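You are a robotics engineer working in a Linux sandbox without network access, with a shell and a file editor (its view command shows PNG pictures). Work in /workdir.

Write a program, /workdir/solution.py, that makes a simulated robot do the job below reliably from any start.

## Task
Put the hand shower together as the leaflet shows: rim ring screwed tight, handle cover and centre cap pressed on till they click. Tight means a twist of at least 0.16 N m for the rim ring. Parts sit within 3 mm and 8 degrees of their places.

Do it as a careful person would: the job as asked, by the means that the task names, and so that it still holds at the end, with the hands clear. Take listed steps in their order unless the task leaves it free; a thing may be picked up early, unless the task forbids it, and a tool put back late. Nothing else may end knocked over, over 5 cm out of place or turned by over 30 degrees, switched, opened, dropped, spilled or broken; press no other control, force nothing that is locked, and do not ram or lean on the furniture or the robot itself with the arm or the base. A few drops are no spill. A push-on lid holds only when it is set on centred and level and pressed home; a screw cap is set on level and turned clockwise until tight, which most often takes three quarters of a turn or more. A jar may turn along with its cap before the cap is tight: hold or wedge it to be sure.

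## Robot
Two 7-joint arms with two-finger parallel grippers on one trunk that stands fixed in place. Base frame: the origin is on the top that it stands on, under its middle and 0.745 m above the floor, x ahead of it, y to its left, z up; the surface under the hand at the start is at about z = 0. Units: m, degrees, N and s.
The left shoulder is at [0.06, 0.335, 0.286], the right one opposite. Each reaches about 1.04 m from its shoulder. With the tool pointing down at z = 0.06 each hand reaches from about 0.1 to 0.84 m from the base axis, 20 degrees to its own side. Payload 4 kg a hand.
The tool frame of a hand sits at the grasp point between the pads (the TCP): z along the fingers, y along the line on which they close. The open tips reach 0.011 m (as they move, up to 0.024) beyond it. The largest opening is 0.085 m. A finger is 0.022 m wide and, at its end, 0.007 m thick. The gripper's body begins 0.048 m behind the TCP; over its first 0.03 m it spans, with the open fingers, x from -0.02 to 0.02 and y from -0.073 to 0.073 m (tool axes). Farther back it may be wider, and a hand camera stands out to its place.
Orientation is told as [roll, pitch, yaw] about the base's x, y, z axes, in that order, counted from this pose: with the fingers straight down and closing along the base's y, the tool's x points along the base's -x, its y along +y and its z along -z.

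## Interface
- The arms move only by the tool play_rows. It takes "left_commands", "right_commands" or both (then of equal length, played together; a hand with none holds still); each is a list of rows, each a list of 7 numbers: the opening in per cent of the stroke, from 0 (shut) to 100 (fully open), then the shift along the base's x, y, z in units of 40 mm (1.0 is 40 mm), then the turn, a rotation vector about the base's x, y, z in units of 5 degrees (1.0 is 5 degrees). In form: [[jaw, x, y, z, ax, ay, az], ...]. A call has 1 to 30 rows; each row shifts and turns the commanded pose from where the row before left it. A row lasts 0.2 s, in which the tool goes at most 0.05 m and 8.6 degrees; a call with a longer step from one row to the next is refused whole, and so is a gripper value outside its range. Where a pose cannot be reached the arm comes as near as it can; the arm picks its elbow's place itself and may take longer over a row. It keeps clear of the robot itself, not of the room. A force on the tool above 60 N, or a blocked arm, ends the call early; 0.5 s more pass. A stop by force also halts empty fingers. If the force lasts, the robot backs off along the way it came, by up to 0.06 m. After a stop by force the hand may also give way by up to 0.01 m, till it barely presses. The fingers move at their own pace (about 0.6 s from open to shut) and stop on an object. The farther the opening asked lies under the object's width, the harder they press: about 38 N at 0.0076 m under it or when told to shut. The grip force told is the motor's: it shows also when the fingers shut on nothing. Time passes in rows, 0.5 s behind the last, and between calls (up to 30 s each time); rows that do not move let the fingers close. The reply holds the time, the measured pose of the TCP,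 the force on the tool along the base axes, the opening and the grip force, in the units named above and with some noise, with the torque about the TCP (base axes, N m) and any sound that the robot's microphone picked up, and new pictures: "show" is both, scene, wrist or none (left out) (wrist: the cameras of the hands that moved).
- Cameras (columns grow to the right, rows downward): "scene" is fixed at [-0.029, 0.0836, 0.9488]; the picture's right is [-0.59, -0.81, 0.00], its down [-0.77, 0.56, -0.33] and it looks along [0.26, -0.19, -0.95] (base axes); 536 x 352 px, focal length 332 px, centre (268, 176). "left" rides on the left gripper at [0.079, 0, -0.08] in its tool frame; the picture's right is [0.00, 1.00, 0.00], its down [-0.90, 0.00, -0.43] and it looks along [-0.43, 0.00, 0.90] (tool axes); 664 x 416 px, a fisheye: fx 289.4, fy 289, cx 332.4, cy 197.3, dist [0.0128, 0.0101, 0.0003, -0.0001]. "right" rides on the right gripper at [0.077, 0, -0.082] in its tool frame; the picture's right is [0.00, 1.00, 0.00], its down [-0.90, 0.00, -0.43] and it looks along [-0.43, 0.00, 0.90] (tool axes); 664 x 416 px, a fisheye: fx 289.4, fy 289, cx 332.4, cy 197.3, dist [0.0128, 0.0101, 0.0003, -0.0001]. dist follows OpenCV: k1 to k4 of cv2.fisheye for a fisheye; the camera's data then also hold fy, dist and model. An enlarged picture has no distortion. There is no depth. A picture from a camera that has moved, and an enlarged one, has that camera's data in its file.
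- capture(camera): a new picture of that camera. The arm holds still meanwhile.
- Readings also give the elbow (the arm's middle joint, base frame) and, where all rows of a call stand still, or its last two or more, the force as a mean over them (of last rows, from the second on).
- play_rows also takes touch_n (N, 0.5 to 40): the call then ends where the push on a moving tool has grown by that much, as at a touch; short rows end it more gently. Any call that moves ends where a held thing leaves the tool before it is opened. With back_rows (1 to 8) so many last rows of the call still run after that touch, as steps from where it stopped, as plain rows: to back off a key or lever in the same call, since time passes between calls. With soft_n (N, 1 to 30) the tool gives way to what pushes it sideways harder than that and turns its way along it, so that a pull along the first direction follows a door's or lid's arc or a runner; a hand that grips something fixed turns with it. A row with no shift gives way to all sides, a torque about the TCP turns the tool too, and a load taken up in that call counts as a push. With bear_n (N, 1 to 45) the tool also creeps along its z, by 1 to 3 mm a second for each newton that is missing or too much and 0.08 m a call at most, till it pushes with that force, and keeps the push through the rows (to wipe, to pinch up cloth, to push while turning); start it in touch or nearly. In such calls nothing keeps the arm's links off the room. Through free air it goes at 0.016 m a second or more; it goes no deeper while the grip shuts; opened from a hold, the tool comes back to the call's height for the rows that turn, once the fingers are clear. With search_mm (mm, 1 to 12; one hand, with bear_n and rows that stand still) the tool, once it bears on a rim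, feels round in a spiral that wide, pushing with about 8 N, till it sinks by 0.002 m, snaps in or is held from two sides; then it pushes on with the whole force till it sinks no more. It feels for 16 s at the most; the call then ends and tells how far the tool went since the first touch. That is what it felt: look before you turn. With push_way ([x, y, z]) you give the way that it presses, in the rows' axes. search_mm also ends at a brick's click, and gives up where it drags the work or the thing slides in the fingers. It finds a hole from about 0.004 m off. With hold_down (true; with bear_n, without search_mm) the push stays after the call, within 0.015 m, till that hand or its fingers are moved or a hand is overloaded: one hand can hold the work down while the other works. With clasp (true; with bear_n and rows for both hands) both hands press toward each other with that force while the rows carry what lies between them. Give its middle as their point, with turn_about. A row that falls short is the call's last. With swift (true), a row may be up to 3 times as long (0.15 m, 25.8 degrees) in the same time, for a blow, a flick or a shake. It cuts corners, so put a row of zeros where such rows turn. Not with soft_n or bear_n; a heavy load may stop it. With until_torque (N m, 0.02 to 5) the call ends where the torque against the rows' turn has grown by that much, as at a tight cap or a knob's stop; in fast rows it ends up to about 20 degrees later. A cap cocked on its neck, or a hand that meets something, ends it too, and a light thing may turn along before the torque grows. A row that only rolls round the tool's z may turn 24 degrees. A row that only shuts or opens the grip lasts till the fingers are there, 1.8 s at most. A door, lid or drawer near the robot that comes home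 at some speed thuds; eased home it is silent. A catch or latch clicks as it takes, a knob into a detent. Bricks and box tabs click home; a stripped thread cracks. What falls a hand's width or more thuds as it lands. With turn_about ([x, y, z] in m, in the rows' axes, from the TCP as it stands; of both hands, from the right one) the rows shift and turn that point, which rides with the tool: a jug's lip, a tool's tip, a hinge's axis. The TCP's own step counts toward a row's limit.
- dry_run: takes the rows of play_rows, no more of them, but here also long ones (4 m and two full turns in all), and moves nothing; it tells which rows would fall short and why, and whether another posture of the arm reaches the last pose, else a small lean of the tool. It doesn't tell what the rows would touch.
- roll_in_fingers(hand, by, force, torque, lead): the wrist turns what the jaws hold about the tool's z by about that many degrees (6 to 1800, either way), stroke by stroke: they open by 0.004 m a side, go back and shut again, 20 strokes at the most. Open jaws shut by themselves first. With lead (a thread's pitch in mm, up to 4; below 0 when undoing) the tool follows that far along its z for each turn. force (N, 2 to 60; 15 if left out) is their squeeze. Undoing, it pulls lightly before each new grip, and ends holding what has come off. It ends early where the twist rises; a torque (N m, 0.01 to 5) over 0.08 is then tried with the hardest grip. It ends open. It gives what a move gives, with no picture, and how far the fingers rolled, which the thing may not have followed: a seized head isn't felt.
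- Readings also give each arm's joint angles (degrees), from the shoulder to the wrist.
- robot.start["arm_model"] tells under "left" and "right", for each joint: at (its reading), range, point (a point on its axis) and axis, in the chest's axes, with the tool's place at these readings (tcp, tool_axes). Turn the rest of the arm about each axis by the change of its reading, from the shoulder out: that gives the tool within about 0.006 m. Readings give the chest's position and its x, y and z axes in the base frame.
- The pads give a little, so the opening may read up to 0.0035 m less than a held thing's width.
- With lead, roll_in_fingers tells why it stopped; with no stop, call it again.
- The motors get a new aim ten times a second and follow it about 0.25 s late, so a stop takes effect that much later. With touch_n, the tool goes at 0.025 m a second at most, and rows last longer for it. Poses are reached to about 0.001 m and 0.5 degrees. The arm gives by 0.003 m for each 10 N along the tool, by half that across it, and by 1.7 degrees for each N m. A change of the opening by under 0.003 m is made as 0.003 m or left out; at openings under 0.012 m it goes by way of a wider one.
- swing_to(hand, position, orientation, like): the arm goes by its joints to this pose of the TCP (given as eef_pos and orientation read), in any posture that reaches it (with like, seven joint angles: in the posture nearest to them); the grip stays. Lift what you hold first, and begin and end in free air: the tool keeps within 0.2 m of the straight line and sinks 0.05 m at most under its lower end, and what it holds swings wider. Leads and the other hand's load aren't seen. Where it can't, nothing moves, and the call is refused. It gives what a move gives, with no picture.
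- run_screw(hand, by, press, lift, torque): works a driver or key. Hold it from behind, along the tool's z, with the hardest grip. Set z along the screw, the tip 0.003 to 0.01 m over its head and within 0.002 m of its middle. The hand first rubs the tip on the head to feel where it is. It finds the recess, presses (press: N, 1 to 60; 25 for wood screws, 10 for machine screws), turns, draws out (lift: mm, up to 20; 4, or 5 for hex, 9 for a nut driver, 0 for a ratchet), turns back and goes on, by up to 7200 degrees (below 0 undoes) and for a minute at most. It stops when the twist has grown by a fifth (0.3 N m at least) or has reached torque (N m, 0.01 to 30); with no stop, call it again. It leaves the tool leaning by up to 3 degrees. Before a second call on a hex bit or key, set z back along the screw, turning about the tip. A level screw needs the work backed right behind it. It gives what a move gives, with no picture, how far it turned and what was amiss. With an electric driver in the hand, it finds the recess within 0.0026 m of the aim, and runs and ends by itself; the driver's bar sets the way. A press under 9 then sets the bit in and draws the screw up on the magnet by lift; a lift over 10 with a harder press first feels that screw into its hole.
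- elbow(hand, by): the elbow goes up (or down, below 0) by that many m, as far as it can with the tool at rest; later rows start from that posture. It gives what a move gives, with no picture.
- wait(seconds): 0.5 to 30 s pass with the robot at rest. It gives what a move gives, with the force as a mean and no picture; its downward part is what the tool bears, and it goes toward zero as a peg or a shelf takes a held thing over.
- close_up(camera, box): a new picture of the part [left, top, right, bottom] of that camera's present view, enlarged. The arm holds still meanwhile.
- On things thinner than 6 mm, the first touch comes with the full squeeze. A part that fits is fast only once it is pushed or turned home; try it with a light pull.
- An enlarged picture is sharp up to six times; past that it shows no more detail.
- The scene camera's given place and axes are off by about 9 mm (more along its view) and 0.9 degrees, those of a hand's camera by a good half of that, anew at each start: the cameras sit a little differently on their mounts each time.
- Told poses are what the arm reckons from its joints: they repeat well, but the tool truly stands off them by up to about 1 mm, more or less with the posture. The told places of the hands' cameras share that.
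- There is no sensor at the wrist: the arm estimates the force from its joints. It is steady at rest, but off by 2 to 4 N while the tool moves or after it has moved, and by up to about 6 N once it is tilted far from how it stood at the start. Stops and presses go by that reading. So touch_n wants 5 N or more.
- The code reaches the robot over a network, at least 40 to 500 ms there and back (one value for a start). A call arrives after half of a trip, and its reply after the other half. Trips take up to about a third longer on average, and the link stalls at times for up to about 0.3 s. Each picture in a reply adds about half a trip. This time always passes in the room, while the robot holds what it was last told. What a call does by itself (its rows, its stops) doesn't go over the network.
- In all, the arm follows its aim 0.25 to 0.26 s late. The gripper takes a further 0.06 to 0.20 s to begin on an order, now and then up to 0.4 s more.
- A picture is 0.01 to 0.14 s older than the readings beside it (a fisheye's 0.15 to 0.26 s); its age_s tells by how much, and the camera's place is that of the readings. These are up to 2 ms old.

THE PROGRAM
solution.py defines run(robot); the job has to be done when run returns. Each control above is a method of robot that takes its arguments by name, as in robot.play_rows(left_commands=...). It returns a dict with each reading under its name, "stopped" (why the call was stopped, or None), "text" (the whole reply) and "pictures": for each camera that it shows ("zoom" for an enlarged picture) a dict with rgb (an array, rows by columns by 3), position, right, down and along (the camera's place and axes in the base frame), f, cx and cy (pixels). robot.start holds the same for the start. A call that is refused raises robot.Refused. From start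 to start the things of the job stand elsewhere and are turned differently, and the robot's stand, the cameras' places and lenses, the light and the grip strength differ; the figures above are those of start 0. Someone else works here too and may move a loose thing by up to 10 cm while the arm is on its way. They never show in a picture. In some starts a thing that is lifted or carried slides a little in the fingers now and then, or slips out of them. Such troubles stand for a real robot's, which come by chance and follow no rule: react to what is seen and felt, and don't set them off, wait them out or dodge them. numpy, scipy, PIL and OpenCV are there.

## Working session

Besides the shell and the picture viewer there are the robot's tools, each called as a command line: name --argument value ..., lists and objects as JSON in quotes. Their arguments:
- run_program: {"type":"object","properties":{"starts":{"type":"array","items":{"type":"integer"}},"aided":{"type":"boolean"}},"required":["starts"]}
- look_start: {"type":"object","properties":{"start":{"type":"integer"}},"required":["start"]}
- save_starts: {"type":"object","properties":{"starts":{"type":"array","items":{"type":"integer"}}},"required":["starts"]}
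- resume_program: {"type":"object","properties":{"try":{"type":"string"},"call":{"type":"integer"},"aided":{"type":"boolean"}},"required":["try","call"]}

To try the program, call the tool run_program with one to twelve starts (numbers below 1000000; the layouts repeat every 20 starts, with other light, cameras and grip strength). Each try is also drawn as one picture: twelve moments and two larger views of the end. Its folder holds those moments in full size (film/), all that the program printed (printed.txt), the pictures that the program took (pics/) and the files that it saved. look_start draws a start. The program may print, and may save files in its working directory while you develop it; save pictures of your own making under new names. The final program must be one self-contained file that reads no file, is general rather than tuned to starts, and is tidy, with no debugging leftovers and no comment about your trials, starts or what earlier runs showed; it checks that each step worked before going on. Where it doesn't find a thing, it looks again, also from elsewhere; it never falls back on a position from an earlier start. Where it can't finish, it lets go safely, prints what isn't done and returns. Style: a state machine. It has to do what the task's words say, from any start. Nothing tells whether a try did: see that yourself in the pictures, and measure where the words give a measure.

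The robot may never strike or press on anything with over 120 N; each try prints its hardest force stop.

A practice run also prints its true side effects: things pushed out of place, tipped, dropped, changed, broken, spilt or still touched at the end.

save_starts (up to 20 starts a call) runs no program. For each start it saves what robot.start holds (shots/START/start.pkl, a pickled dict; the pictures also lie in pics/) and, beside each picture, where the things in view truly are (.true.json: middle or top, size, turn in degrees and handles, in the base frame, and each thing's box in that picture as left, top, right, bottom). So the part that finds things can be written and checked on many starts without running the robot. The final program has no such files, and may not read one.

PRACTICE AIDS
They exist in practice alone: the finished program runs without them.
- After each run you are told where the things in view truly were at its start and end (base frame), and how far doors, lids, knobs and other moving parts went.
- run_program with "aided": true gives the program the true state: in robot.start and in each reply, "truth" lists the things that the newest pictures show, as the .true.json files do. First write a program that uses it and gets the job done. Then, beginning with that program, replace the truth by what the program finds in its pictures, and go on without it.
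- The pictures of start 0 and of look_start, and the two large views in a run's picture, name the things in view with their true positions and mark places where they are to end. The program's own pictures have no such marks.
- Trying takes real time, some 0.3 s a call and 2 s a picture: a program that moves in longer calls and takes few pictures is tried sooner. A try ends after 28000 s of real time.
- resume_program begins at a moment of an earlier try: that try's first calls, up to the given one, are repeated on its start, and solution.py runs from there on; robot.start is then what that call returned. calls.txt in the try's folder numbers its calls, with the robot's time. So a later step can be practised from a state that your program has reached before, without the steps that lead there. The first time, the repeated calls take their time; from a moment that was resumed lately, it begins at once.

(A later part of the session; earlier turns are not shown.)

```bash
cd /workdir && cat src/10_core.py src/40_things.py src/90_dev.py build.sh
```

```text
"""Assembles the hand shower on its board, in the order of the leaflet.

Lengths are in metres and angles in degrees. A hand's "heading" is the way in which its camera
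sticks out; the fingers close across it. The board's frame has u along the shower's handle and
v toward the leaflet.
"""
import re
from dataclasses import dataclass
from enum import Enum, auto
from itertools import product

import cv2
import numpy as np
from scipy.ndimage import map_coordinates
from scipy.optimize import least_squares
from scipy.spatial import ConvexHull
from scipy.spatial.transform import Rotation

MM = 0.001


def wrap(angle):
    return (angle + 180.0) % 360.0 - 180.0


def way(angle):
    return np.array([np.cos(np.radians(angle)), np.sin(np.radians(angle))])


def bearing(vector):
    return float(np.degrees(np.arctan2(vector[1], vector[0])))


def at(xy, z):
    return np.array([xy[0], xy[1], z], float)


def about_z(angle):
    return Rotation.from_euler('z', angle, degrees=True)


# ---------------------------------------------------------------- the things (mm)

def disc_patch(inner, outer, height):
    angles = np.linspace(0.0, 2 * np.pi, 24, endpoint=False)
    return np.array([[r * np.cos(a), r * np.sin(a), height] for r in np.linspace(inner, outer, 4) for a in angles]) * MM


def bar_patch(length, width, height):
    return np.array([[u, v, height] for u in np.linspace(-length, length, 24) for v in np.linspace(-width, width, 5)]) * MM


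def slab(length, profile):
    return np.array([[u, side * v, z] for u in (-length, length) for side in (-1, 1) for v, z in profile], float)


@dataclass(frozen=True, eq=False)
class Kind:
    """A thing: how it looks, how it is held and where it belongs. Heights are those of its middle."""
    name: str
    shape: tuple            # its edges
    patch: np.ndarray       # points of its top ...
    shade: str              # ... which have this shade
    sure: float = 0.0       # the share of its edges that a good fit finds
    size: tuple = (0, 0, 0)
    depth: float = 0.0      # how far below its middle the fingertips go
    entry: float = 0.0      # the height at which it can first meet the body
    entered: float = 0.0    # below this it has found its way in
    seat: float = 0.0

    @property
    def long(self):
        return self.size[0] > self.size[1]


BOARD = Kind('board', (Outline(slab(290, [(125, -0.1), (125, 0)]), 'board'),), bar_patch(270, 110, 0), 'board')
CARTRIDGE = Kind(
    'bead cartridge',
    (Outline(drum(8.45, 32, 39.3, axis=0), 'orange', 60), Outline(drum(8.45, -39.3, -32, axis=0), 'orange', 60),
     Outline(drum(7.5, -39.3, 39.3, axis=0), 'orange', 40)),
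    bar_patch(37, 4, 7), 'orange', sure=0.45, size=(79, 17, 17), depth=4.0, entry=44.0, entered=29.0, seat=24.5)
COVER = Kind(
    'handle cover', (Outline(slab(40, [(12.7, 3.5), (11.7, 6), (9.7, 7)]), 'sky'),),
    bar_patch(36, 8, 7), 'sky', sure=0.7, size=(81, 26, 14), depth=4.0, entry=42.5, entered=33.0, seat=30.0)
WHEEL = Kind(
    'swirl wheel',
    (Outline(drum(23, -4, 3.6), 'blue'), Circle(21, 4, 'light', inward=True), Circle(4.8, 4, 'light', inward=True)),
    disc_patch(7, 20, 3), 'blue', sure=0.6, size=(46, 46, 8), depth=1.2, entry=58.5, entered=51.0, seat=22.0)
SPREADER = Kind(
    'spreader plate',
    (Outline(drum(23.05, -3.6, 4), 'green'), Circle(23.1, 4, side=1), Circle(4.7, 3.8, 'light', inward=True)),
    disc_patch(7, 21, 4), 'green', sure=0.7, size=(46, 46, 8), depth=1.2, entry=58.5, entered=51.0, seat=30.0)
NOZZLE = Kind(
    'nozzle plate', (Circle(22.95, 6), Circle(21.25, 6), Circle(7.25, 6), Circle(4.5, 5, 'light', inward=True)),
    disc_patch(7, 20, 6), 'grey', sure=0.7, size=(46, 46, 12), depth=3.0, entry=60.5, entered=53.0, seat=40.0)
SEAL = Kind(
    'rim seal', (Outline(drum(30, -1, 1.4), 'red'), Circle(27, 0.5, 'red', inward=True)),
    disc_patch(28.2, 28.8, 1.5), 'orange', sure=0.6, size=(59, 59, 4), depth=3.5, entry=50.0, entered=51.0, seat=34.0)
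RING = Kind(
    'rim ring', (Circle(20.8, 6.3), Circle(28.3, 6.5), Circle(29.75, 4.3), Circle(29.8, -6.5, side=1)),
    disc_patch(22.5, 27, 6.5), 'grey', sure=0.65, size=(60, 60, 13), depth=3.0, entry=52.5, entered=49.0, seat=43.0)
CAP = Kind(
    'centre cap', (Circle(9.05, 4.1, 'light'), Circle(9.1, -5.8, side=1)),
    disc_patch(1, 6, 5), 'grey', sure=0.8, size=(18, 18, 12), depth=3.0, entry=60.5, entered=56.0, seat=53.0)
PARTS = (CARTRIDGE, COVER, WHEEL, SPREADER, NOZZLE, SEAL, RING, CAP)

# The body's frame lies in the middle of the cup's rim, with the board's axes.
BOARD_TOP, RIM_TOP, WALL_TOP, SEAL_ON_STAND = 12 * MM, 44 * MM, 22 * MM, 22 * MM
CUP_ON_BOARD, STAND_ON_BOARD, CHANNEL_ON_BODY = (-35, -20), (-225, -45), (97, 0)
SEAL_WALL_RADIUS, SEAL_WALL = 27.1 * MM, 4.5 * MM
POST = (Circle(4.03, 8.8, 'light'), Circle(2.85, 10.5))
OPEN_CUP = POST + (Circle(23.9, -1.2, 'light', inward=True), Circle(24.8, 0), Circle(26, 0),
                   Circle(26.85, -1.4, side=-1), Circle(30, -12, side=1))
RINGED_CUP = POST + (Circle(20.8, 5.3), Circle(28.3, 5.5), Circle(29.75, 3.3))
CHANNEL = tuple(Line((-36, side * v, 0), (36, side * v, 0)) for side in (-1, 1) for v in (9.8, 12.9))


def likeness(picture, kind, pose):
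    """How well the patch of a thing at this pose has its shade, from 0 to 1."""
    return float(sample(picture.shade(kind.shade), picture.project(pose.carry(kind.patch))).mean())


class Plan(Picture):
    """A level plane as seen from straight above, pieced together from pictures; later ones lie on top."""

    def __init__(self, pictures, frame, half, pitch):
        self.frame, self.pitch = frame, pitch
        self.middle = np.rint(np.array(half) / pitch)
        columns, rows = np.meshgrid(*(np.arange(2 * n + 1) for n in self.middle))
        self.points = frame.carry(np.stack([columns - self.middle[0], self.middle[1] - rows, 0 * rows], axis=-1) * pitch)
        self.place = frame.centre + [0.0, 0.0, 1000.0]
        self.rgb = np.zeros(self.points.shape, np.float32)
        self.tint, self.shades = np.ones(3), {}
        for picture in pictures:
            shown = picture.shows(picture.project(self.points))
            self.rgb[shown] = picture.colours(self.points[shown])

    def project(self, points):
        return self.middle + self.frame.local(points)[..., :2] * [1.0, -1.0] / self.pitch

    def gather(self, image, pixels, values):
        """At each place, the mean of the image times the values, at these pixels counted from the middle."""
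        offsets = np.rint(pixels - self.middle).astype(int)
        size = np.abs(offsets).max()
        total = 0.0
        for channel in range(image.shape[2]):
            kernel = np.zeros((2 * size + 1, 2 * size + 1), np.float32)
            np.add.at(kernel, (offsets[:, 1] + size, offsets[:, 0] + size), values[:, channel])
            total += cv2.filter2D(image[..., channel].astype(np.float32), -1, kernel, borderType=cv2.BORDER_CONSTANT)
        return total / len(pixels)

    def search(self, kind, yaws, allowed=True, count=3):
        """The likeliest places of a thing, best first, as (score, xy, yaw)."""
        fields = {name: edge_field(self.shade(name), 1.3, name != 'any') for name in {e.shade for e in kind.shape}}
        maps = []
        for yaw in yaws:
            pose = Pose.flat(self.frame.centre, self.frame.centre[2], yaw)
            edges = []
            for edge in kind.shape:
                _, pixels, normals = traced(self, edge, pose)
                if len(pixels):
                    edges.append(self.gather(fields[edge.shade], pixels, keyed(normals, edge.shade)))
            patch = self.gather(self.shade(kind.shade), self.project(pose.carry(kind.patch)), np.ones((len(kind.patch), 1)))
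            maps.append(np.maximum(np.mean(edges, axis=0), 0.0) * patch * allowed)
        score, turned = np.max(maps, axis=0), np.argmax(maps, axis=0)
        found = []
        for _ in range(count):
            place = np.unravel_index(score.argmax(), score.shape)
            found.append((float(score[place]), self.points[place][:2], float(yaws[turned[place]])))
            score[np.linalg.norm(self.points - self.points[place], axis=2) < 25 * MM] = 0.0
        return found


def turned(pose, angles, axis=(0.0, 0.0, 1.0)):
    return [Pose(pose.centre, Rotation.from_rotvec(np.multiply(axis, a), degrees=True) * pose.turn) for a in angles]


def fit_flat(picture, kind, guess, reach=18):
    """Fits a thing that lies level at the guessed height."""
    rough = sweep([picture], kind.shape, turned(guess, range(-12, 13, 3) if kind.long else [0]), reach, 1.0)
    rough = sweep([picture], kind.shape, turned(rough, range(-2, 3) if kind.long else [0]), 3, 0.3)
    return settle([picture], kind.shape, rough, (2, 2, 0, 0, 0, 3 if kind.long else 0), (0.8, 0.5))


def fit_tilted(pictures, kind, guess):
    """Fits a thing at any height and slope, from pictures taken from different places."""
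    if kind.long:
        slopes = turned(guess, range(-30, 31, 10), guess.turn.apply([0.0, 1.0, 0.0]))
    else:
        slopes = [guess] + [pose for a in range(0, 360, 30) for pose in turned(guess, (15, 30, 45), at(way(a), 0.0))]
    poses = [pose for slope in slopes for pose in along_sight(pictures[0], slope, range(-42, 19, 6))]
    rough = sweep(pictures, kind.shape, poses, 10, 2.0)
    spread = (5, 5, 5, 0, 15, 8) if kind.long else (5, 5, 5, 15, 15, 0)
    return settle(pictures, kind.shape, rough, spread, (3, 2, 1.2, 0.8, 0.5), rough.turn)


# ======== development hooks
import pickle as _pk
_LOG=open('log.txt','w'); _N=[0]; _J=[None]; _T={}; _CLK=[0]; _CALLS=[0]
def _log(*a): print(f'[{_CALLS[0]} {_CLK[0]:.0f}s]',*a,file=_LOG,flush=True)
def _mm(v,d=1): return np.round(np.asarray(v)*1000,d).tolist()
class _Robot:
    def __init__(s,r): s._r=r; s.start=r.start; s.Refused=r.Refused
    def __getattr__(s,n):
        f=getattr(s._r,n)
        def g(**k):
            r=f(**k); _CALLS[0]+=1; _CLK[0]=r.get('clock',_CLK[0])
            for t in r.get('truth') or []: _T[t['name']]=t
            extra=[l for l in r['text'].split('\n') if not re.match(r'(clock|left_|right_|chest|picture|scene|left|right|zoom|truth)',l) and l.strip()]
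            if n not in('capture','close_up') and (extra or r['stopped']): _log('   ',n,{a:b for a,b in k.items() if 'commands' not in a and a not in('like',)},'->',' | '.join(extra)[:330])
            return r
        return g
_settle=settle
def settle(pictures,shape,start,*a,**k):
    s=_settle(pictures,shape,start,*a,**k); _LAST.append((pictures,shape,s)); return s
_LAST=[]
def _dump(tag):
    seen={}
    for pictures,shape,s in _LAST:
        for p in pictures: seen[id(p)]=(p,shape,s)
    for p,shape,s in seen.values():
        if type(p) is not Picture: continue
        im=np.ascontiguousarray(p.rgb[...,::-1].copy())
        for e in shape:
            for q in traced(p,e,s.pose)[1]:
                if abs(q).max()<1e4: cv2.circle(im,(int(q[0]*8),int(q[1]*8)),7,(0,255,255),-1,cv2.LINE_AA,3)
        _N[0]+=1; cv2.imwrite(f'o{_N[0]:03d}_{tag}.jpg',im)
        _pk.dump(dict(rgb=cv2.imencode('.png',p.rgb)[1],f=p.f,fy=p.fy,cx=p.cx,cy=p.cy,dist=p.dist,place=p.place,axes=p.axes,tint=p.tint,centre=s.pose.centre,quat=s.pose.turn.as_quat(),truth=dict(_T),tool=(_J[0].hand.place,_J[0].hand.turn.as_quat(),_J[0].hand.gap)),open(f'o{_N[0]:03d}_{tag}.pkl','wb')) if KEEP else None
    for pictures,shape,s in _LAST[-3:]:
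        _log(f'      fit {tag} o{_N[0]:03d} c={_mm(s.pose.centre)} tilt={s.pose.tilt:.1f} yaw={s.pose.yaw:.1f} sup={s.support:.2f}')
    _LAST.clear()
def _truth(k):
    t=_T.get(k.name); return '' if not t else f"TRUE {_mm(t['centre'],0)} tilt {t['tilt']} yaw {t['yaw']}"
def _hook(name):
    f=getattr(Job,name)
    def g(s,*a,**k):
        _J[0]=s; kind=s.todo[0] if s.todo else CAP; r=None
        try:
            r=f(s,*a,**k); return r
        except Exception as e:
            r=f'!! {e}'; raise
        finally:
            if name=='calibrate': del _LAST[:-1]
            _dump(name+'_'+kind.name.split()[0]+kind.name.split()[1][0]); h=s.hand; x=''
            if name=='calibrate' and h.mount is not None: x=f'mount {_mm(h.mount[:3])} {np.round(np.degrees(h.mount[3:]),2).tolist()}'
            if name=='approach' and s.grasp: x=f'grasp {s.grasp.hand.side} hd {s.grasp.heading:.0f} tips {s.grasp.tips*1000:.1f} cost {s.grasp.cost:.1f}'
            if name in('pick','feel_held') and s.held: x=f'held {_mm(s.held.centre)} tilt {s.held.tilt:.1f} yaw {s.held.yaw:.1f}'
            if name=='survey': x=str({k.name[:6]:_mm(p.centre[:2],0) for k,p in s.lying.items()})
            if name=='check' and s.seat: x=f'seat {_mm(s.seat.centre)}'
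            _log(f"{name} {kind.name} -> {getattr(r,'name',r) if not isinstance(r,Pose) else 'pose'} | {h.side[0]} {_mm(h.place)} hd {h.heading:.0f} gap {h.gap*1000:.1f} {x} {_truth(kind)}")
    setattr(Job,name,g)
for _n in [s.name.lower() for s in State]+['calibrate','find_seat','feel_held']:
    if _n!='align': _hook(_n)
_lower=Hand.lower
def _lw(s,z,*a):
    p=s.place.copy(); r=_lower(s,z,*a); j=_J[0]
    _log(f'      lower from {_mm(p)} to {z*1000:.1f}: touch={r} at {_mm(s.place)} tips {s.tips*1000:.1f}'+(f' part z {(s.place[2]+j.held.centre[2])*1000:.1f}' if j and j.held else '')); return r
Hand.lower=_lw
KEEP=True
def run(robot):
    Job(_Robot(robot)).run()
#!/bin/sh
cd /workdir
cat src/[1-7]0_*.py > final.py
if [ "$1" = final ]; then cp final.py solution.py; else cat final.py src/90_dev.py > solution.py; fi
python3 -m py_compile solution.py && wc -l solution.py
```

```bash
cd /workdir && grep -n "seal" runs/027_start21/log.txt | head -20 | cut -c1-260; grep -n "seal" runs/027_start24/log.txt | head -20 | cut -c1-260; ls runs/027_start21/ | head -100 | tr '\n' ' '; ls runs
```

```text
82:[169 307s] approach rim seal -> PICK | r [177.1, -13.1, 105.3] hd -30 gap 85.2 grasp right hd 100 tips 18.5 cost 7.6 TRUE [177.0, -14.0, 22.0] tilt 0 yaw -45.0
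85:[179 326s] pick rim seal -> !! it slipped out of the fingers | r [176.2, -15.1, 65.1] hd 100 gap 0.0  TRUE [176.0, -12.0, 22.0] tilt 3 yaw -40.0
86:[181 329s] recover rim seal -> APPROACH | r [175.5, -15.0, 105.8] hd 100 gap 10.0  TRUE [176.0, -12.0, 22.0] tilt 3 yaw -40.0
87:[181 329s] approach rim seal -> SURVEY | r [175.5, -15.0, 105.8] hd 100 gap 10.0 grasp right hd 100 tips 18.5 cost 7.6 TRUE [176.0, -12.0, 22.0] tilt 3 yaw -40.0
88:[183 332s] survey rim seal -> APPROACH | r [333.7, -177.5, 300.3] hd 45 gap 85.2 {'rim se': [175.0, -13.0], 'rim ri': [375.0, -304.0], 'centre': [493.0, -166.0]} TRUE [176.0, -12.0, 22.0] tilt 3 yaw -40.0
90:[185 337s] approach rim seal -> PICK | r [175.6, -12.4, 105.0] hd 45 gap 85.2 grasp right hd 110 tips 18.5 cost 6.1 TRUE [176.0, -12.0, 22.0] tilt 3 yaw -40.0
93:[194 352s] pick rim seal -> !! it slipped out of the fingers | r [177.0, -12.5, 65.0] hd 110 gap 7.2  TRUE [175.0, -12.0, 23.0] tilt 5 yaw -40.0
94:[196 355s] recover rim seal -> APPROACH | r [176.6, -12.7, 105.2] hd 110 gap 16.8  TRUE [176.0, -12.0, 22.0] tilt 4 yaw -40.0
95:[196 355s] approach rim seal -> SURVEY | r [176.6, -12.7, 105.2] hd 110 gap 16.8 grasp right hd 110 tips 18.5 cost 6.1 TRUE [176.0, -12.0, 22.0] tilt 4 yaw -40.0
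96:[198 358s] survey rim seal -> APPROACH | r [333.9, -177.3, 300.2] hd 45 gap 84.8 {'rim se': [175.0, -13.0], 'rim ri': [374.0, -305.0], 'centre': [493.0, -166.0]} TRUE [176.0, -12.0, 22.0] tilt 4 yaw -40.0
98:[200 362s] approach rim seal -> PICK | r [174.7, -12.6, 104.8] hd 45 gap 84.8 grasp right hd 120 tips 18.5 cost 6.4 TRUE [176.0, -12.0, 22.0] tilt 4 yaw -40.0
101:[207 376s] pick rim seal -> !! it slipped out of the fingers | r [176.4, -12.8, 64.7] hd 120 gap 7.6  TRUE [176.0, -12.0, 23.0] tilt 4 yaw -38.0
102:[209 379s] recover rim seal -> APPROACH | r [176.7, -13.1, 105.1] hd 120 gap 18.0  TRUE [176.0, -13.0, 22.0] tilt 0 yaw -37.0
103:[209 379s] approach rim seal -> SURVEY | r [176.7, -13.1, 105.1] hd 120 gap 18.0 grasp right hd 120 tips 18.5 cost 6.4 TRUE [176.0, -13.0, 22.0] tilt 0 yaw -37.0
104:[211 382s] survey rim seal -> APPROACH | r [333.3, -177.0, 299.8] hd 45 gap 85.2 {'rim se': [176.0, -13.0], 'rim ri': [375.0, -306.0], 'centre': [493.0, -166.0]} TRUE [176.0, -13.0, 22.0] tilt 0 yaw -37.0
106:[213 387s] approach rim seal -> PICK | r [175.3, -13.4, 104.3] hd 45 gap 85.2 grasp right hd 110 tips 18.5 cost 6.1 TRUE [176.0, -13.0, 22.0] tilt 0 yaw -37.0
109:[223 403s] pick rim seal -> !! it slipped out of the fingers | r [177.2, -13.1, 64.5] hd 110 gap 0.0  TRUE [183.0, -23.0, 21.0] tilt 14 yaw -17.0
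110:[225 407s] recover rim seal -> APPROACH | r [177.0, -13.2, 104.8] hd 110 gap 10.0  TRUE [183.0, -23.0, 21.0] tilt 14 yaw -17.0
111:[225 407s] approach rim seal -> SURVEY | r [177.0, -13.2, 104.8] hd 110 gap 10.0 grasp right hd 110 tips 18.5 cost 6.1 TRUE [183.0, -23.0, 21.0] tilt 14 yaw -17.0
112:[227 410s] survey rim seal -> APPROACH | r [333.7, -176.9, 300.3] hd 45 gap 85.2 {'rim se': [180.0, -20.0], 'rim ri': [375.0, -304.0], 'centre': [493.0, -166.0]} TRUE [183.0, -23.0, 21.0] tilt 14 yaw -17.0
102:[204 323s] approach rim seal -> PICK | r [174.1, -15.0, 104.8] hd 45 gap 85.3 grasp right hd 150 tips 18.5 cost 7.4 TRUE [177.0, -14.0, 22.0] tilt 0 yaw -45.0
105:[210 334s] pick rim seal -> !! it slipped out of the fingers | r [177.1, -14.9, 64.5] hd 150 gap 7.6  TRUE [178.0, -13.0, 23.0] tilt 4 yaw -45.0
106:[212 336s] recover rim seal -> APPROACH | r [177.2, -15.2, 104.9] hd 150 gap 17.2  TRUE [181.0, -9.0, 21.0] tilt 14 yaw -48.0
107:[212 336s] approach rim seal -> SURVEY | r [177.2, -15.2, 104.9] hd 150 gap 17.2 grasp right hd 150 tips 18.5 cost 7.4 TRUE [181.0, -9.0, 21.0] tilt 14 yaw -48.0
108:[214 340s] survey rim seal -> APPROACH | r [330.8, -176.0, 299.8] hd 45 gap 85.3 {'rim se': [179.0, -11.0], 'rim ri': [330.0, -255.0], 'centre': [394.0, -107.0]} TRUE [181.0, -9.0, 21.0] tilt 14 yaw -48.0
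111:[218 345s] approach rim seal -> PICK | r [232.4, -3.5, 114.1] hd 120 gap 85.3 grasp right hd 36 tips 17.4 cost 10.5 TRUE [181.0, -9.0, 21.0] tilt 14 yaw -48.0
114:[227 360s] pick rim seal -> !! it slipped out of the fingers | r [182.9, -8.9, 64.0] hd 36 gap 6.9  TRUE [183.0, -9.0, 22.0] tilt 15 yaw -50.0
115:[229 362s] recover rim seal -> APPROACH | r [183.0, -9.2, 105.2] hd 36 gap 16.8  TRUE [184.0, -9.0, 21.0] tilt 14 yaw -50.0
116:[229 362s] approach rim seal -> SURVEY | r [183.0, -9.2, 105.2] hd 36 gap 16.8 grasp right hd 36 tips 17.4 cost 10.5 TRUE [184.0, -9.0, 21.0] tilt 14 yaw -50.0
117:[231 365s] survey rim seal -> APPROACH | r [331.6, -176.2, 300.5] hd 45 gap 85.3 {'rim se': [182.0, -11.0], 'rim ri': [329.0, -255.0], 'centre': [394.0, -107.0]} TRUE [184.0, -9.0, 21.0] tilt 14 yaw -50.0
120:[235 370s] approach rim seal -> PICK | r [235.9, -18.2, 115.0] hd 105 gap 85.3 grasp right hd 33 tips 17.9 cost 9.7 TRUE [184.0, -9.0, 21.0] tilt 14 yaw -50.0
123:[245 386s] pick rim seal -> !! it slipped out of the fingers | r [185.2, -8.5, 64.5] hd 33 gap 0.0  TRUE [184.0, -10.0, 21.0] tilt 14 yaw -51.0
124:[247 388s] recover rim seal -> APPROACH | r [185.1, -8.3, 105.0] hd 33 gap 9.9  TRUE [184.0, -10.0, 21.0] tilt 14 yaw -51.0
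125:[247 388s] approach rim seal -> SURVEY | r [185.1, -8.3, 105.0] hd 33 gap 9.9 grasp right hd 33 tips 17.9 cost 9.7 TRUE [184.0, -10.0, 21.0] tilt 14 yaw -51.0
126:[249 391s] survey rim seal -> APPROACH | r [330.8, -176.2, 300.5] hd 45 gap 84.8 {'rim se': [181.0, -11.0], 'rim ri': [330.0, -255.0], 'centre': [394.0, -107.0]} TRUE [184.0, -10.0, 21.0] tilt 14 yaw -51.0
129:[253 396s] approach rim seal -> PICK | r [234.5, -3.7, 115.6] hd 120 gap 84.8 grasp right hd 28 tips 18.1 cost 8.7 TRUE [184.0, -10.0, 21.0] tilt 14 yaw -51.0
132:[263 412s] pick rim seal -> !! it slipped out of the fingers | r [186.6, -10.0, 65.0] hd 27 gap 0.0  TRUE [183.0, -11.0, 21.0] tilt 14 yaw -53.0
133:[265 415s] recover rim seal -> APPROACH | r [185.9, -10.1, 105.6] hd 27 gap 9.9  TRUE [183.0, -11.0, 21.0] tilt 14 yaw -53.0
134:[265 415s] approach rim seal -> SURVEY | r [185.9, -10.1, 105.6] hd 27 gap 9.9 grasp right hd 28 tips 18.1 cost 8.7 TRUE [183.0, -11.0, 21.0] tilt 14 yaw -53.0
135:[267 418s] survey rim seal -> APPROACH | r [330.1, -176.4, 300.5] hd 45 gap 84.8 {'rim se': [182.0, -13.0], 'rim ri': [330.0, -254.0], 'centre': [394.0, -107.0]} TRUE [183.0, -11.0, 21.0] tilt 14 yaw -53.0
calls.txt film film.png log.txt o001_calibrate_beadc.jpg o001_calibrate_beadc.pkl o002_calibrate_beadc.jpg o002_calibrate_beadc.pkl o003_calibrate_beadc.jpg o003_calibrate_beadc.pkl o004_calibrate_beadc.jpg o004_calibrate_beadc.pkl o005_calibrate_beadc.jpg o005_calibrate_beadc.pkl o006_calibrate_beadc.jpg o006_calibrate_beadc.pkl o007_calibrate_beadc.jpg o007_calibrate_beadc.pkl o008_calibrate_beadc.jpg o008_calibrate_beadc.pkl o009_approach_beadc.jpg o009_approach_beadc.pkl o010_find_seat_beadc.jpg o010_find_seat_beadc.pkl o011_feel_held_beadc.jpg o011_feel_held_beadc.pkl o012_check_beadc.jpg o012_check_beadc.pkl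 o013_approach_handlec.jpg o013_approach_handlec.pkl o014_find_seat_handlec.jpg o014_find_seat_handlec.pkl o015_feel_held_handlec.jpg o015_feel_held_handlec.pkl o016_check_handlec.jpg o016_check_handlec.pkl o017_approach_swirlw.jpg o017_approach_swirlw.pkl o018_find_seat_swirlw.jpg o018_find_seat_swirlw.pkl o019_feel_held_swirlw.jpg o019_feel_held_swirlw.pkl o020_check_swirlw.jpg o020_check_swirlw.pkl o021_approach_spreaderp.jpg o021_approach_spreaderp.pkl o022_find_seat_spreaderp.jpg o022_find_seat_spreaderp.pkl o023_feel_held_spreaderp.jpg o023_feel_held_spreaderp.pkl o024_check_spreaderp.jpg o024_check_spreaderp.pkl o025_approach_nozzlep.jpg o025_approach_nozzlep.pkl o026_find_seat_nozzlep.jpg o026_find_seat_nozzlep.pkl o027_feel_held_nozzlep.jpg o027_feel_held_nozzlep.pkl o028_check_nozzlep.jpg o028_check_nozzlep.pkl o029_approach_rims.jpg o029_approach_rims.pkl o030_approach_rims.jpg o030_approach_rims.pkl o031_approach_rims.jpg o031_approach_rims.pkl o032_approach_rims.jpg o032_approach_rims.pkl o033_approach_rims.jpg o033_approach_rims.pkl o034_approach_rims.jpg o034_approach_rims.pkl o035_approach_rims.jpg o035_approach_rims.pkl o036_approach_rims.jpg o036_approach_rims.pkl o037_approach_rims.jpg o037_approach_rims.pkl o038_approach_rims.jpg o038_approach_rims.pkl o039_approach_rims.jpg o039_approach_rims.pkl o040_approach_rims.jpg o040_approach_rims.pkl o041_approach_rims.jpg o041_approach_rims.pkl o042_approach_rims.jpg o042_approach_rims.pkl o043_approach_rims.jpg o043_approach_rims.pkl o044_approach_rims.jpg o044_approach_rims.pkl o045_approach_rims.jpg o045_approach_rims.pkl o046_approach_rims.jpg o046_approach_rims.pkl o047_approach_rims.jpg o047_approach_rims.pkl o048_approach_rims.jpg o048_approach_rims.pkl 002_start1
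003_start16
004_start1
005_start1
006_start1
007_start1
008_start1
009_start1
010_start1
011_start1
012_start1
013_start2
013_start3
013_start4
013_start5
014_start1
015_start1
016_start1
017_start1
018_start1
019_start1
020_start1
021_start1
022_start1
023_start1
024_start1
025_start20
025_start21
026_start22
026_start23
026_start24
026_start25
026_start28
026_start32
026_start33
026_start36
027_start21
027_start24
```

```bash
cd /workdir && cat src/20_picture.py src/30_fit.py
```

```text
# ---------------------------------------------------------------- pictures

BOARD_COLOUR = np.array([0.315, 0.355, 0.330])


def ramp(value, low, high):
    return np.clip((value - low) / (high - low), 0.0, 1.0)


def shade_of(rgb, name):
    """One aspect of a white-balanced picture, as an image with one or more channels."""
    r, g, b = np.moveaxis(rgb, -1, 0)
    total = r + g + b + 12.0
    red, green, blue = (r - g) / total, (g - (r + b) / 2) / total, (b - r) / total
    channels = {
        'any': lambda: [np.log(total), 4 * red, 4 * blue],
        'light': lambda: [np.log(total)],
        'grey': lambda: [ramp(np.abs(green) + np.abs(red) / 2, 0.045, 0.015)],
        'board': lambda: [ramp(green, 0.01, 0.035) * ramp(red, 0.0, -0.02)],
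        'orange': lambda: [ramp(red, 0.08, 0.19)],
        'red': lambda: [ramp(red, 0.12, 0.30)],
        'green': lambda: [ramp(green, 0.07, 0.14)],
        'blue': lambda: [ramp(blue - 2 * green, 0.10, 0.26)],
        'sky': lambda: [ramp(blue, 0.025, 0.10) * ramp(green, -0.03, -0.005)],
    }[name]()
    return np.stack(channels, axis=-1).astype(np.float32)


def blurred(image, sigma):
    return cv2.GaussianBlur(image, (0, 0), sigma).reshape(image.shape)


def sample(image, pixels):
    """The image's channels at these (column, row) places; the border continues outward."""
    rows, columns = pixels[..., 1], pixels[..., 0]
    return np.stack([map_coordinates(image[..., c], [rows, columns], order=1, mode='nearest')
                     for c in range(image.shape[2])], axis=-1)


def edge_field(shade, sigma, signed):
    """Per pixel a vector up to 1 long: down the slope if signed, else at twice the slope's angle."""
    down, right = np.gradient(blurred(shade, sigma) * sigma, axis=(0, 1))
    power = (right ** 2 + down ** 2).sum(axis=2, keepdims=True)
    if signed:
        return -np.concatenate([right, down], axis=2) / np.sqrt(power + 0.06 ** 2)
    parts = [(right ** 2 - down ** 2).sum(axis=2), (2 * right * down).sum(axis=2)]
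    return np.stack(parts, axis=-1) / (power + 0.025 ** 2)


class Picture:
    """A picture with its camera. `mount` corrects the told place and axes, `tint` the colours."""

    def __init__(self, data, mount=None, tint=None):
        self.rgb = np.asarray(data['rgb'])
        self.f, self.fy = data['f'], data.get('fy') or data['f']
        self.cx, self.cy = data['cx'], data['cy']
        self.dist = data['dist'] if data.get('model') == 'fisheye' else None
        self.told_place = np.array(data['position'], float)
        self.told_axes = np.array([data['right'], data['down'], data['along']], float).T
        self.tint = np.ones(3) if tint is None else tint
        self.shades = {}
        self.correct(mount)

    def correct(self, mount):
        mount = np.zeros(6) if mount is None else mount
        self.place = self.told_place + self.told_axes @ mount[:3]
        self.axes = self.told_axes @ Rotation.from_rotvec(mount[3:]).as_matrix()

    def project(self, points):
        x, y, z = np.moveaxis((points - self.place) @ self.axes, -1, 0)
        if self.dist is None:
            scale = 1.0 / np.maximum(z, 1e-6)
        else:
            radius = np.hypot(x, y) + 1e-12
            angle = np.arctan2(radius, z)
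            scale = angle * (1 + sum(k * angle ** (2 * i + 2) for i, k in enumerate(self.dist))) / radius
        return np.stack([self.cx + self.f * x * scale, self.cy + self.fy * y * scale], axis=-1)

    def shows(self, pixels):
        return ((pixels >= 1) & (pixels <= np.array(self.rgb.shape[1::-1]) - 2)).all(axis=-1)

    def scale(self, point):
        """Pixels per metre, across the line of sight, at this point."""
        ends = self.project(np.array([point, point + MM * self.axes[:, 0]]))
        return float(np.linalg.norm(ends[1] - ends[0])) / MM

    def colours(self, points):
        return sample(self.rgb.astype(np.float32), self.project(points)) * self.tint

    def shade(self, name):
        if name not in self.shades:
            self.shades[name] = shade_of(blurred(self.rgb.astype(np.float32), 0.8) * self.tint, name)
        return self.shades[name]


# ---------------------------------------------------------------- fitting shapes to pictures

@dataclass(frozen=True)
class Pose:
    centre: np.ndarray
    turn: Rotation

    @staticmethod
    def flat(xy, z, yaw=0.0):
        return Pose(at(xy, z), about_z(yaw))

    @property
    def yaw(self):
        return bearing(self.turn.apply([1.0, 0.0, 0.0]))

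    @property
    def up(self):
        return self.turn.apply([0.0, 0.0, 1.0])

    @property
    def tilt(self):
        return float(np.degrees(np.arccos(np.clip(self.up[2], -1.0, 1.0))))

    def carry(self, points):
        return self.centre + points @ self.turn.as_matrix().T

    def local(self, points):
        return (points - self.centre) @ self.turn.as_matrix()

    def xy(self, u, v):
        return self.carry(np.array([u, v, 0.0]) * MM)[:2]

    def nudged(self, change, frame):
        """Shifted by change[:3] and turned by change[3:] (degrees), both in the axes of `frame`."""
        return Pose(self.centre + frame.apply(change[:3]),
                    Rotation.from_rotvec(frame.apply(change[3:]), degrees=True) * self.turn)


@dataclass(frozen=True)
class Circle:
    """A level circle (mm). With `side` 1 or -1, only the half toward or away from the camera."""
    radius: float
    height: float
    shade: str = 'any'
    side: int = 0
    inward: bool = False

    def trace(self, eye):
        angles = np.linspace(0.0, 2 * np.pi, int(np.clip(4 * self.radius, 32, 90)), endpoint=False)
        out = np.stack([np.cos(angles), np.sin(angles), 0 * angles], axis=1)
        points = (self.radius * out + [0.0, 0.0, self.height]) * MM
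        sight = eye - points
        facing = (out * sight).sum(axis=1) / np.linalg.norm(sight, axis=1)
        keep = self.side * facing >= 0.05 * abs(self.side)
        return points[keep], np.cross([0.0, 0.0, -1.0 if self.inward else 1.0], out[keep])


@dataclass(frozen=True)
class Line:
    """A straight edge (mm); its shade falls toward its right."""
    start: tuple
    end: tuple
    shade: str = 'any'
    count: int = 30

    def trace(self, eye):
        points = np.linspace(self.start, self.end, self.count) * MM
        return points, np.tile((points[-1] - points[0]) / np.linalg.norm(points[-1] - points[0]), (self.count, 1))


@dataclass(frozen=True)
class Outline:
    """The silhouette of the convex body with these corners (mm)."""
    corners: np.ndarray
    shade: str
    count: int = 140

    def trace(self, eye):
        corners = self.corners * MM
        back = eye / np.linalg.norm(eye)
        right = np.cross([0.3, 0.9, 0.1], back)
        right /= np.linalg.norm(right)
        rays = corners - eye
        flat = rays @ np.stack([right, np.cross(back, right)], axis=1) / -(rays @ back)[:, None]
        order = ConvexHull(flat).vertices
        loop = np.append(order, order[0])
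        run = np.append(0.0, np.cumsum(np.linalg.norm(np.diff(flat[loop], axis=0), axis=1)))
        stops = (np.arange(self.count) + 0.5) / self.count * run[-1]
        side = np.searchsorted(run, stops) - 1
        along = np.diff(corners[loop], axis=0)[side]
        share = (stops - run[side]) / np.diff(run)[side]
        return corners[loop][side] + share[:, None] * along, along / np.linalg.norm(along, axis=1, keepdims=True)


def drum(radius, low, high, axis=2):
    """Corners (mm) of a cylinder along the given axis."""
    angles = np.linspace(0.0, 2 * np.pi, 48, endpoint=False)
    ends = [np.stack([radius * np.cos(angles), radius * np.sin(angles), 0 * angles + h], axis=1) for h in (low, high)]
    return np.roll(np.vstack(ends), axis - 2, axis=1)


def traced(picture, edge, pose):
    """An edge's points in the shape's frame, their pixels, and its outward normals in the picture."""
    points, tangents = edge.trace(pose.local(picture.place))
    pixels = picture.project(pose.carry(points))
    step = picture.project(pose.carry(points + 1e-5 * tangents)) - pixels
    normals = np.stack([-step[:, 1], step[:, 0]], axis=1) / (np.linalg.norm(step, axis=1, keepdims=True) + 1e-12)
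    return points, pixels, normals


def keyed(normals, shade):
    """The normals in the form of that shade's edge field."""
    if shade != 'any':
        return normals
    return np.stack([normals[:, 0] ** 2 - normals[:, 1] ** 2, 2 * normals.prod(axis=1)], axis=1)


def sweep(pictures, shape, poses, reach, pitch):
    """The pose that lies best on the pictures' edges, among `poses` shifted over a level grid (mm)."""
    ticks = np.arange(-round(reach / pitch), round(reach / pitch) + 1) * pitch * MM
    shifts = np.stack([*np.meshgrid(ticks, ticks), np.zeros((len(ticks), len(ticks)))], axis=-1).reshape(-1, 3)
    score = np.zeros((len(poses), len(shifts)))
    for picture in pictures:
        sigma = max(1.0, 0.7 * pitch * MM * picture.scale(poses[0].centre))
        fields = {name: edge_field(picture.shade(name), sigma, name != 'any') for name in {e.shade for e in shape}}
        limit = np.array(picture.rgb.shape[1::-1]) - 1
        for (index, pose), edge in product(enumerate(poses), shape):
            points, _, normals = traced(picture, edge, pose)
            pixels = picture.project(pose.carry(points[::2])[None] + shifts[:, None])
            column, row = np.moveaxis(np.clip(np.rint(pixels), 0, limit).astype(int), -1, 0)
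            agreement = (fields[edge.shade][row, column] * keyed(normals[::2], edge.shade)).sum(axis=2)
            score[index] += (agreement * picture.shows(pixels)).sum(axis=1)
    index, shift = np.unravel_index(score.argmax(), score.shape)
    return Pose(poses[index].centre + shifts[shift], poses[index].turn)


@dataclass
class Match:
    """Points of a shape, and the edges of one picture that were found across from them."""
    picture: Picture
    points: np.ndarray
    normals: np.ndarray
    targets: np.ndarray
    weights: np.ndarray
    scale: float

    def misses(self, pose):
        pixels = self.picture.project(pose.carry(self.points))
        return ((pixels - self.targets) * self.normals).sum(axis=1) / self.scale


def match(picture, shape, pose, reach):
    scale = picture.scale(pose.centre)
    sigma = max(0.8, 0.15 * MM * scale)
    steps = np.arange(-np.ceil(2 * reach * scale) - 2, np.ceil(2 * reach * scale) + 3) / 2
    smooth = {name: blurred(picture.shade(name), sigma) for name in {e.shade for e in shape}}
    found = []
    for edge in shape:
        points, pixels, normals = traced(picture, edge, pose)
        profile = sample(smooth[edge.shade], pixels[:, None] + steps[None, :, None] * normals[:, None])
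        slope = np.gradient(profile, axis=1) * 2 * np.hypot(sigma, 1.5)
        strength = np.linalg.norm(slope, axis=2) if edge.shade == 'any' else np.maximum(-slope[..., 0], 0.0)
        peaked = (strength[:, 1:-1] >= strength[:, :-2]) & (strength[:, 1:-1] > strength[:, 2:])
        merit = peaked * np.sqrt(strength[:, 1:-1]) * np.exp(-0.5 * (steps[1:-1] / (0.8 * reach * scale)) ** 2)
        index, rows = merit.argmax(axis=1) + 1, np.arange(len(points))
        before, peak, after = (strength[rows, index + k] for k in (-1, 0, 1))
        offset = steps[index] + np.clip(0.25 * (after - before) / (2 * peak - before - after + 1e-9), -0.5, 0.5)
        weights = ramp(peak, 0.012, 0.05) * (merit.max(axis=1) > 0) * picture.shows(pixels)
        found.append((points, normals, pixels + offset[:, None] * normals, weights))
    return Match(picture, *(np.concatenate(column) for column in zip(*found)), scale)


@dataclass
class Sighting:
    pose: Pose
    support: float
    matches: list


def settle(pictures, shape, start, spread, reaches=(1.2, 0.7, 0.5), frame=Rotation.identity()):
    """Fits the pose to the edges. `spread` (mm and degrees) is how far each of its six parts may give."""
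    spread = np.array(spread, float) * [MM, MM, MM, 1.0, 1.0, 1.0]
    free = spread > 0
    give = np.zeros(free.sum())

    def posed(values):
        change = np.zeros(6)
        change[free] = values * spread[free]
        return start.nudged(change, frame)

    for reach in reaches:
        matches = [match(picture, shape, posed(give), reach * MM) for picture in pictures]

        def misfit(values):
            pose = posed(values)
            return np.concatenate([m.misses(pose) * m.weights / (0.3 * reach * MM) for m in matches] + [values])

        give = least_squares(misfit, give, loss='cauchy', max_nfev=15).x
    pose = posed(give)
    close = [m.weights * (np.abs(m.misses(pose)) < max(0.35 * MM, 0.8 / m.scale)) for m in matches]
    return Sighting(pose, float(np.concatenate(close).mean()), matches)


def along_sight(picture, pose, distances):
    """The pose moved nearer and farther (mm) along the camera's line of sight."""
    sight = (pose.centre - picture.place) / np.linalg.norm(pose.centre - picture.place)
    return [Pose(pose.centre + sight * distance * MM, pose.turn) for distance in distances]


def bundle(pictures, shape, pose):
    """The camera's mount and the shape's level place that agree best with all pictures."""
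    matches = []
    for picture in pictures:
        rough = sweep([picture], shape, along_sight(picture, pose, range(-15, 16, 3)), 20, 0.8)
        rough = sweep([picture], shape, along_sight(picture, rough, range(-3, 4)), 1.2, 0.2)
        matches += settle([picture], shape, rough, (2, 2, 2, 0, 0, 0), (0.5, 0.4)).matches

    def misfit(values):
        for picture in pictures:
            picture.correct(values[:6])
        placed = Pose(pose.centre + at(values[6:], 0.0), pose.turn)
        return np.concatenate([m.misses(placed) * m.weights / MM for m in matches]
                              + [values[:3] / (4 * MM), values[3:6] / np.radians(0.5)])

    values = least_squares(misfit, np.zeros(8), loss='soft_l1', x_scale=MM).x
    misfit(values)
    return values[:6], settle(pictures, shape, Pose(pose.centre + at(values[6:], 0.0), pose.turn), (1, 1, 0, 0, 0, 0), (0.5,))
```

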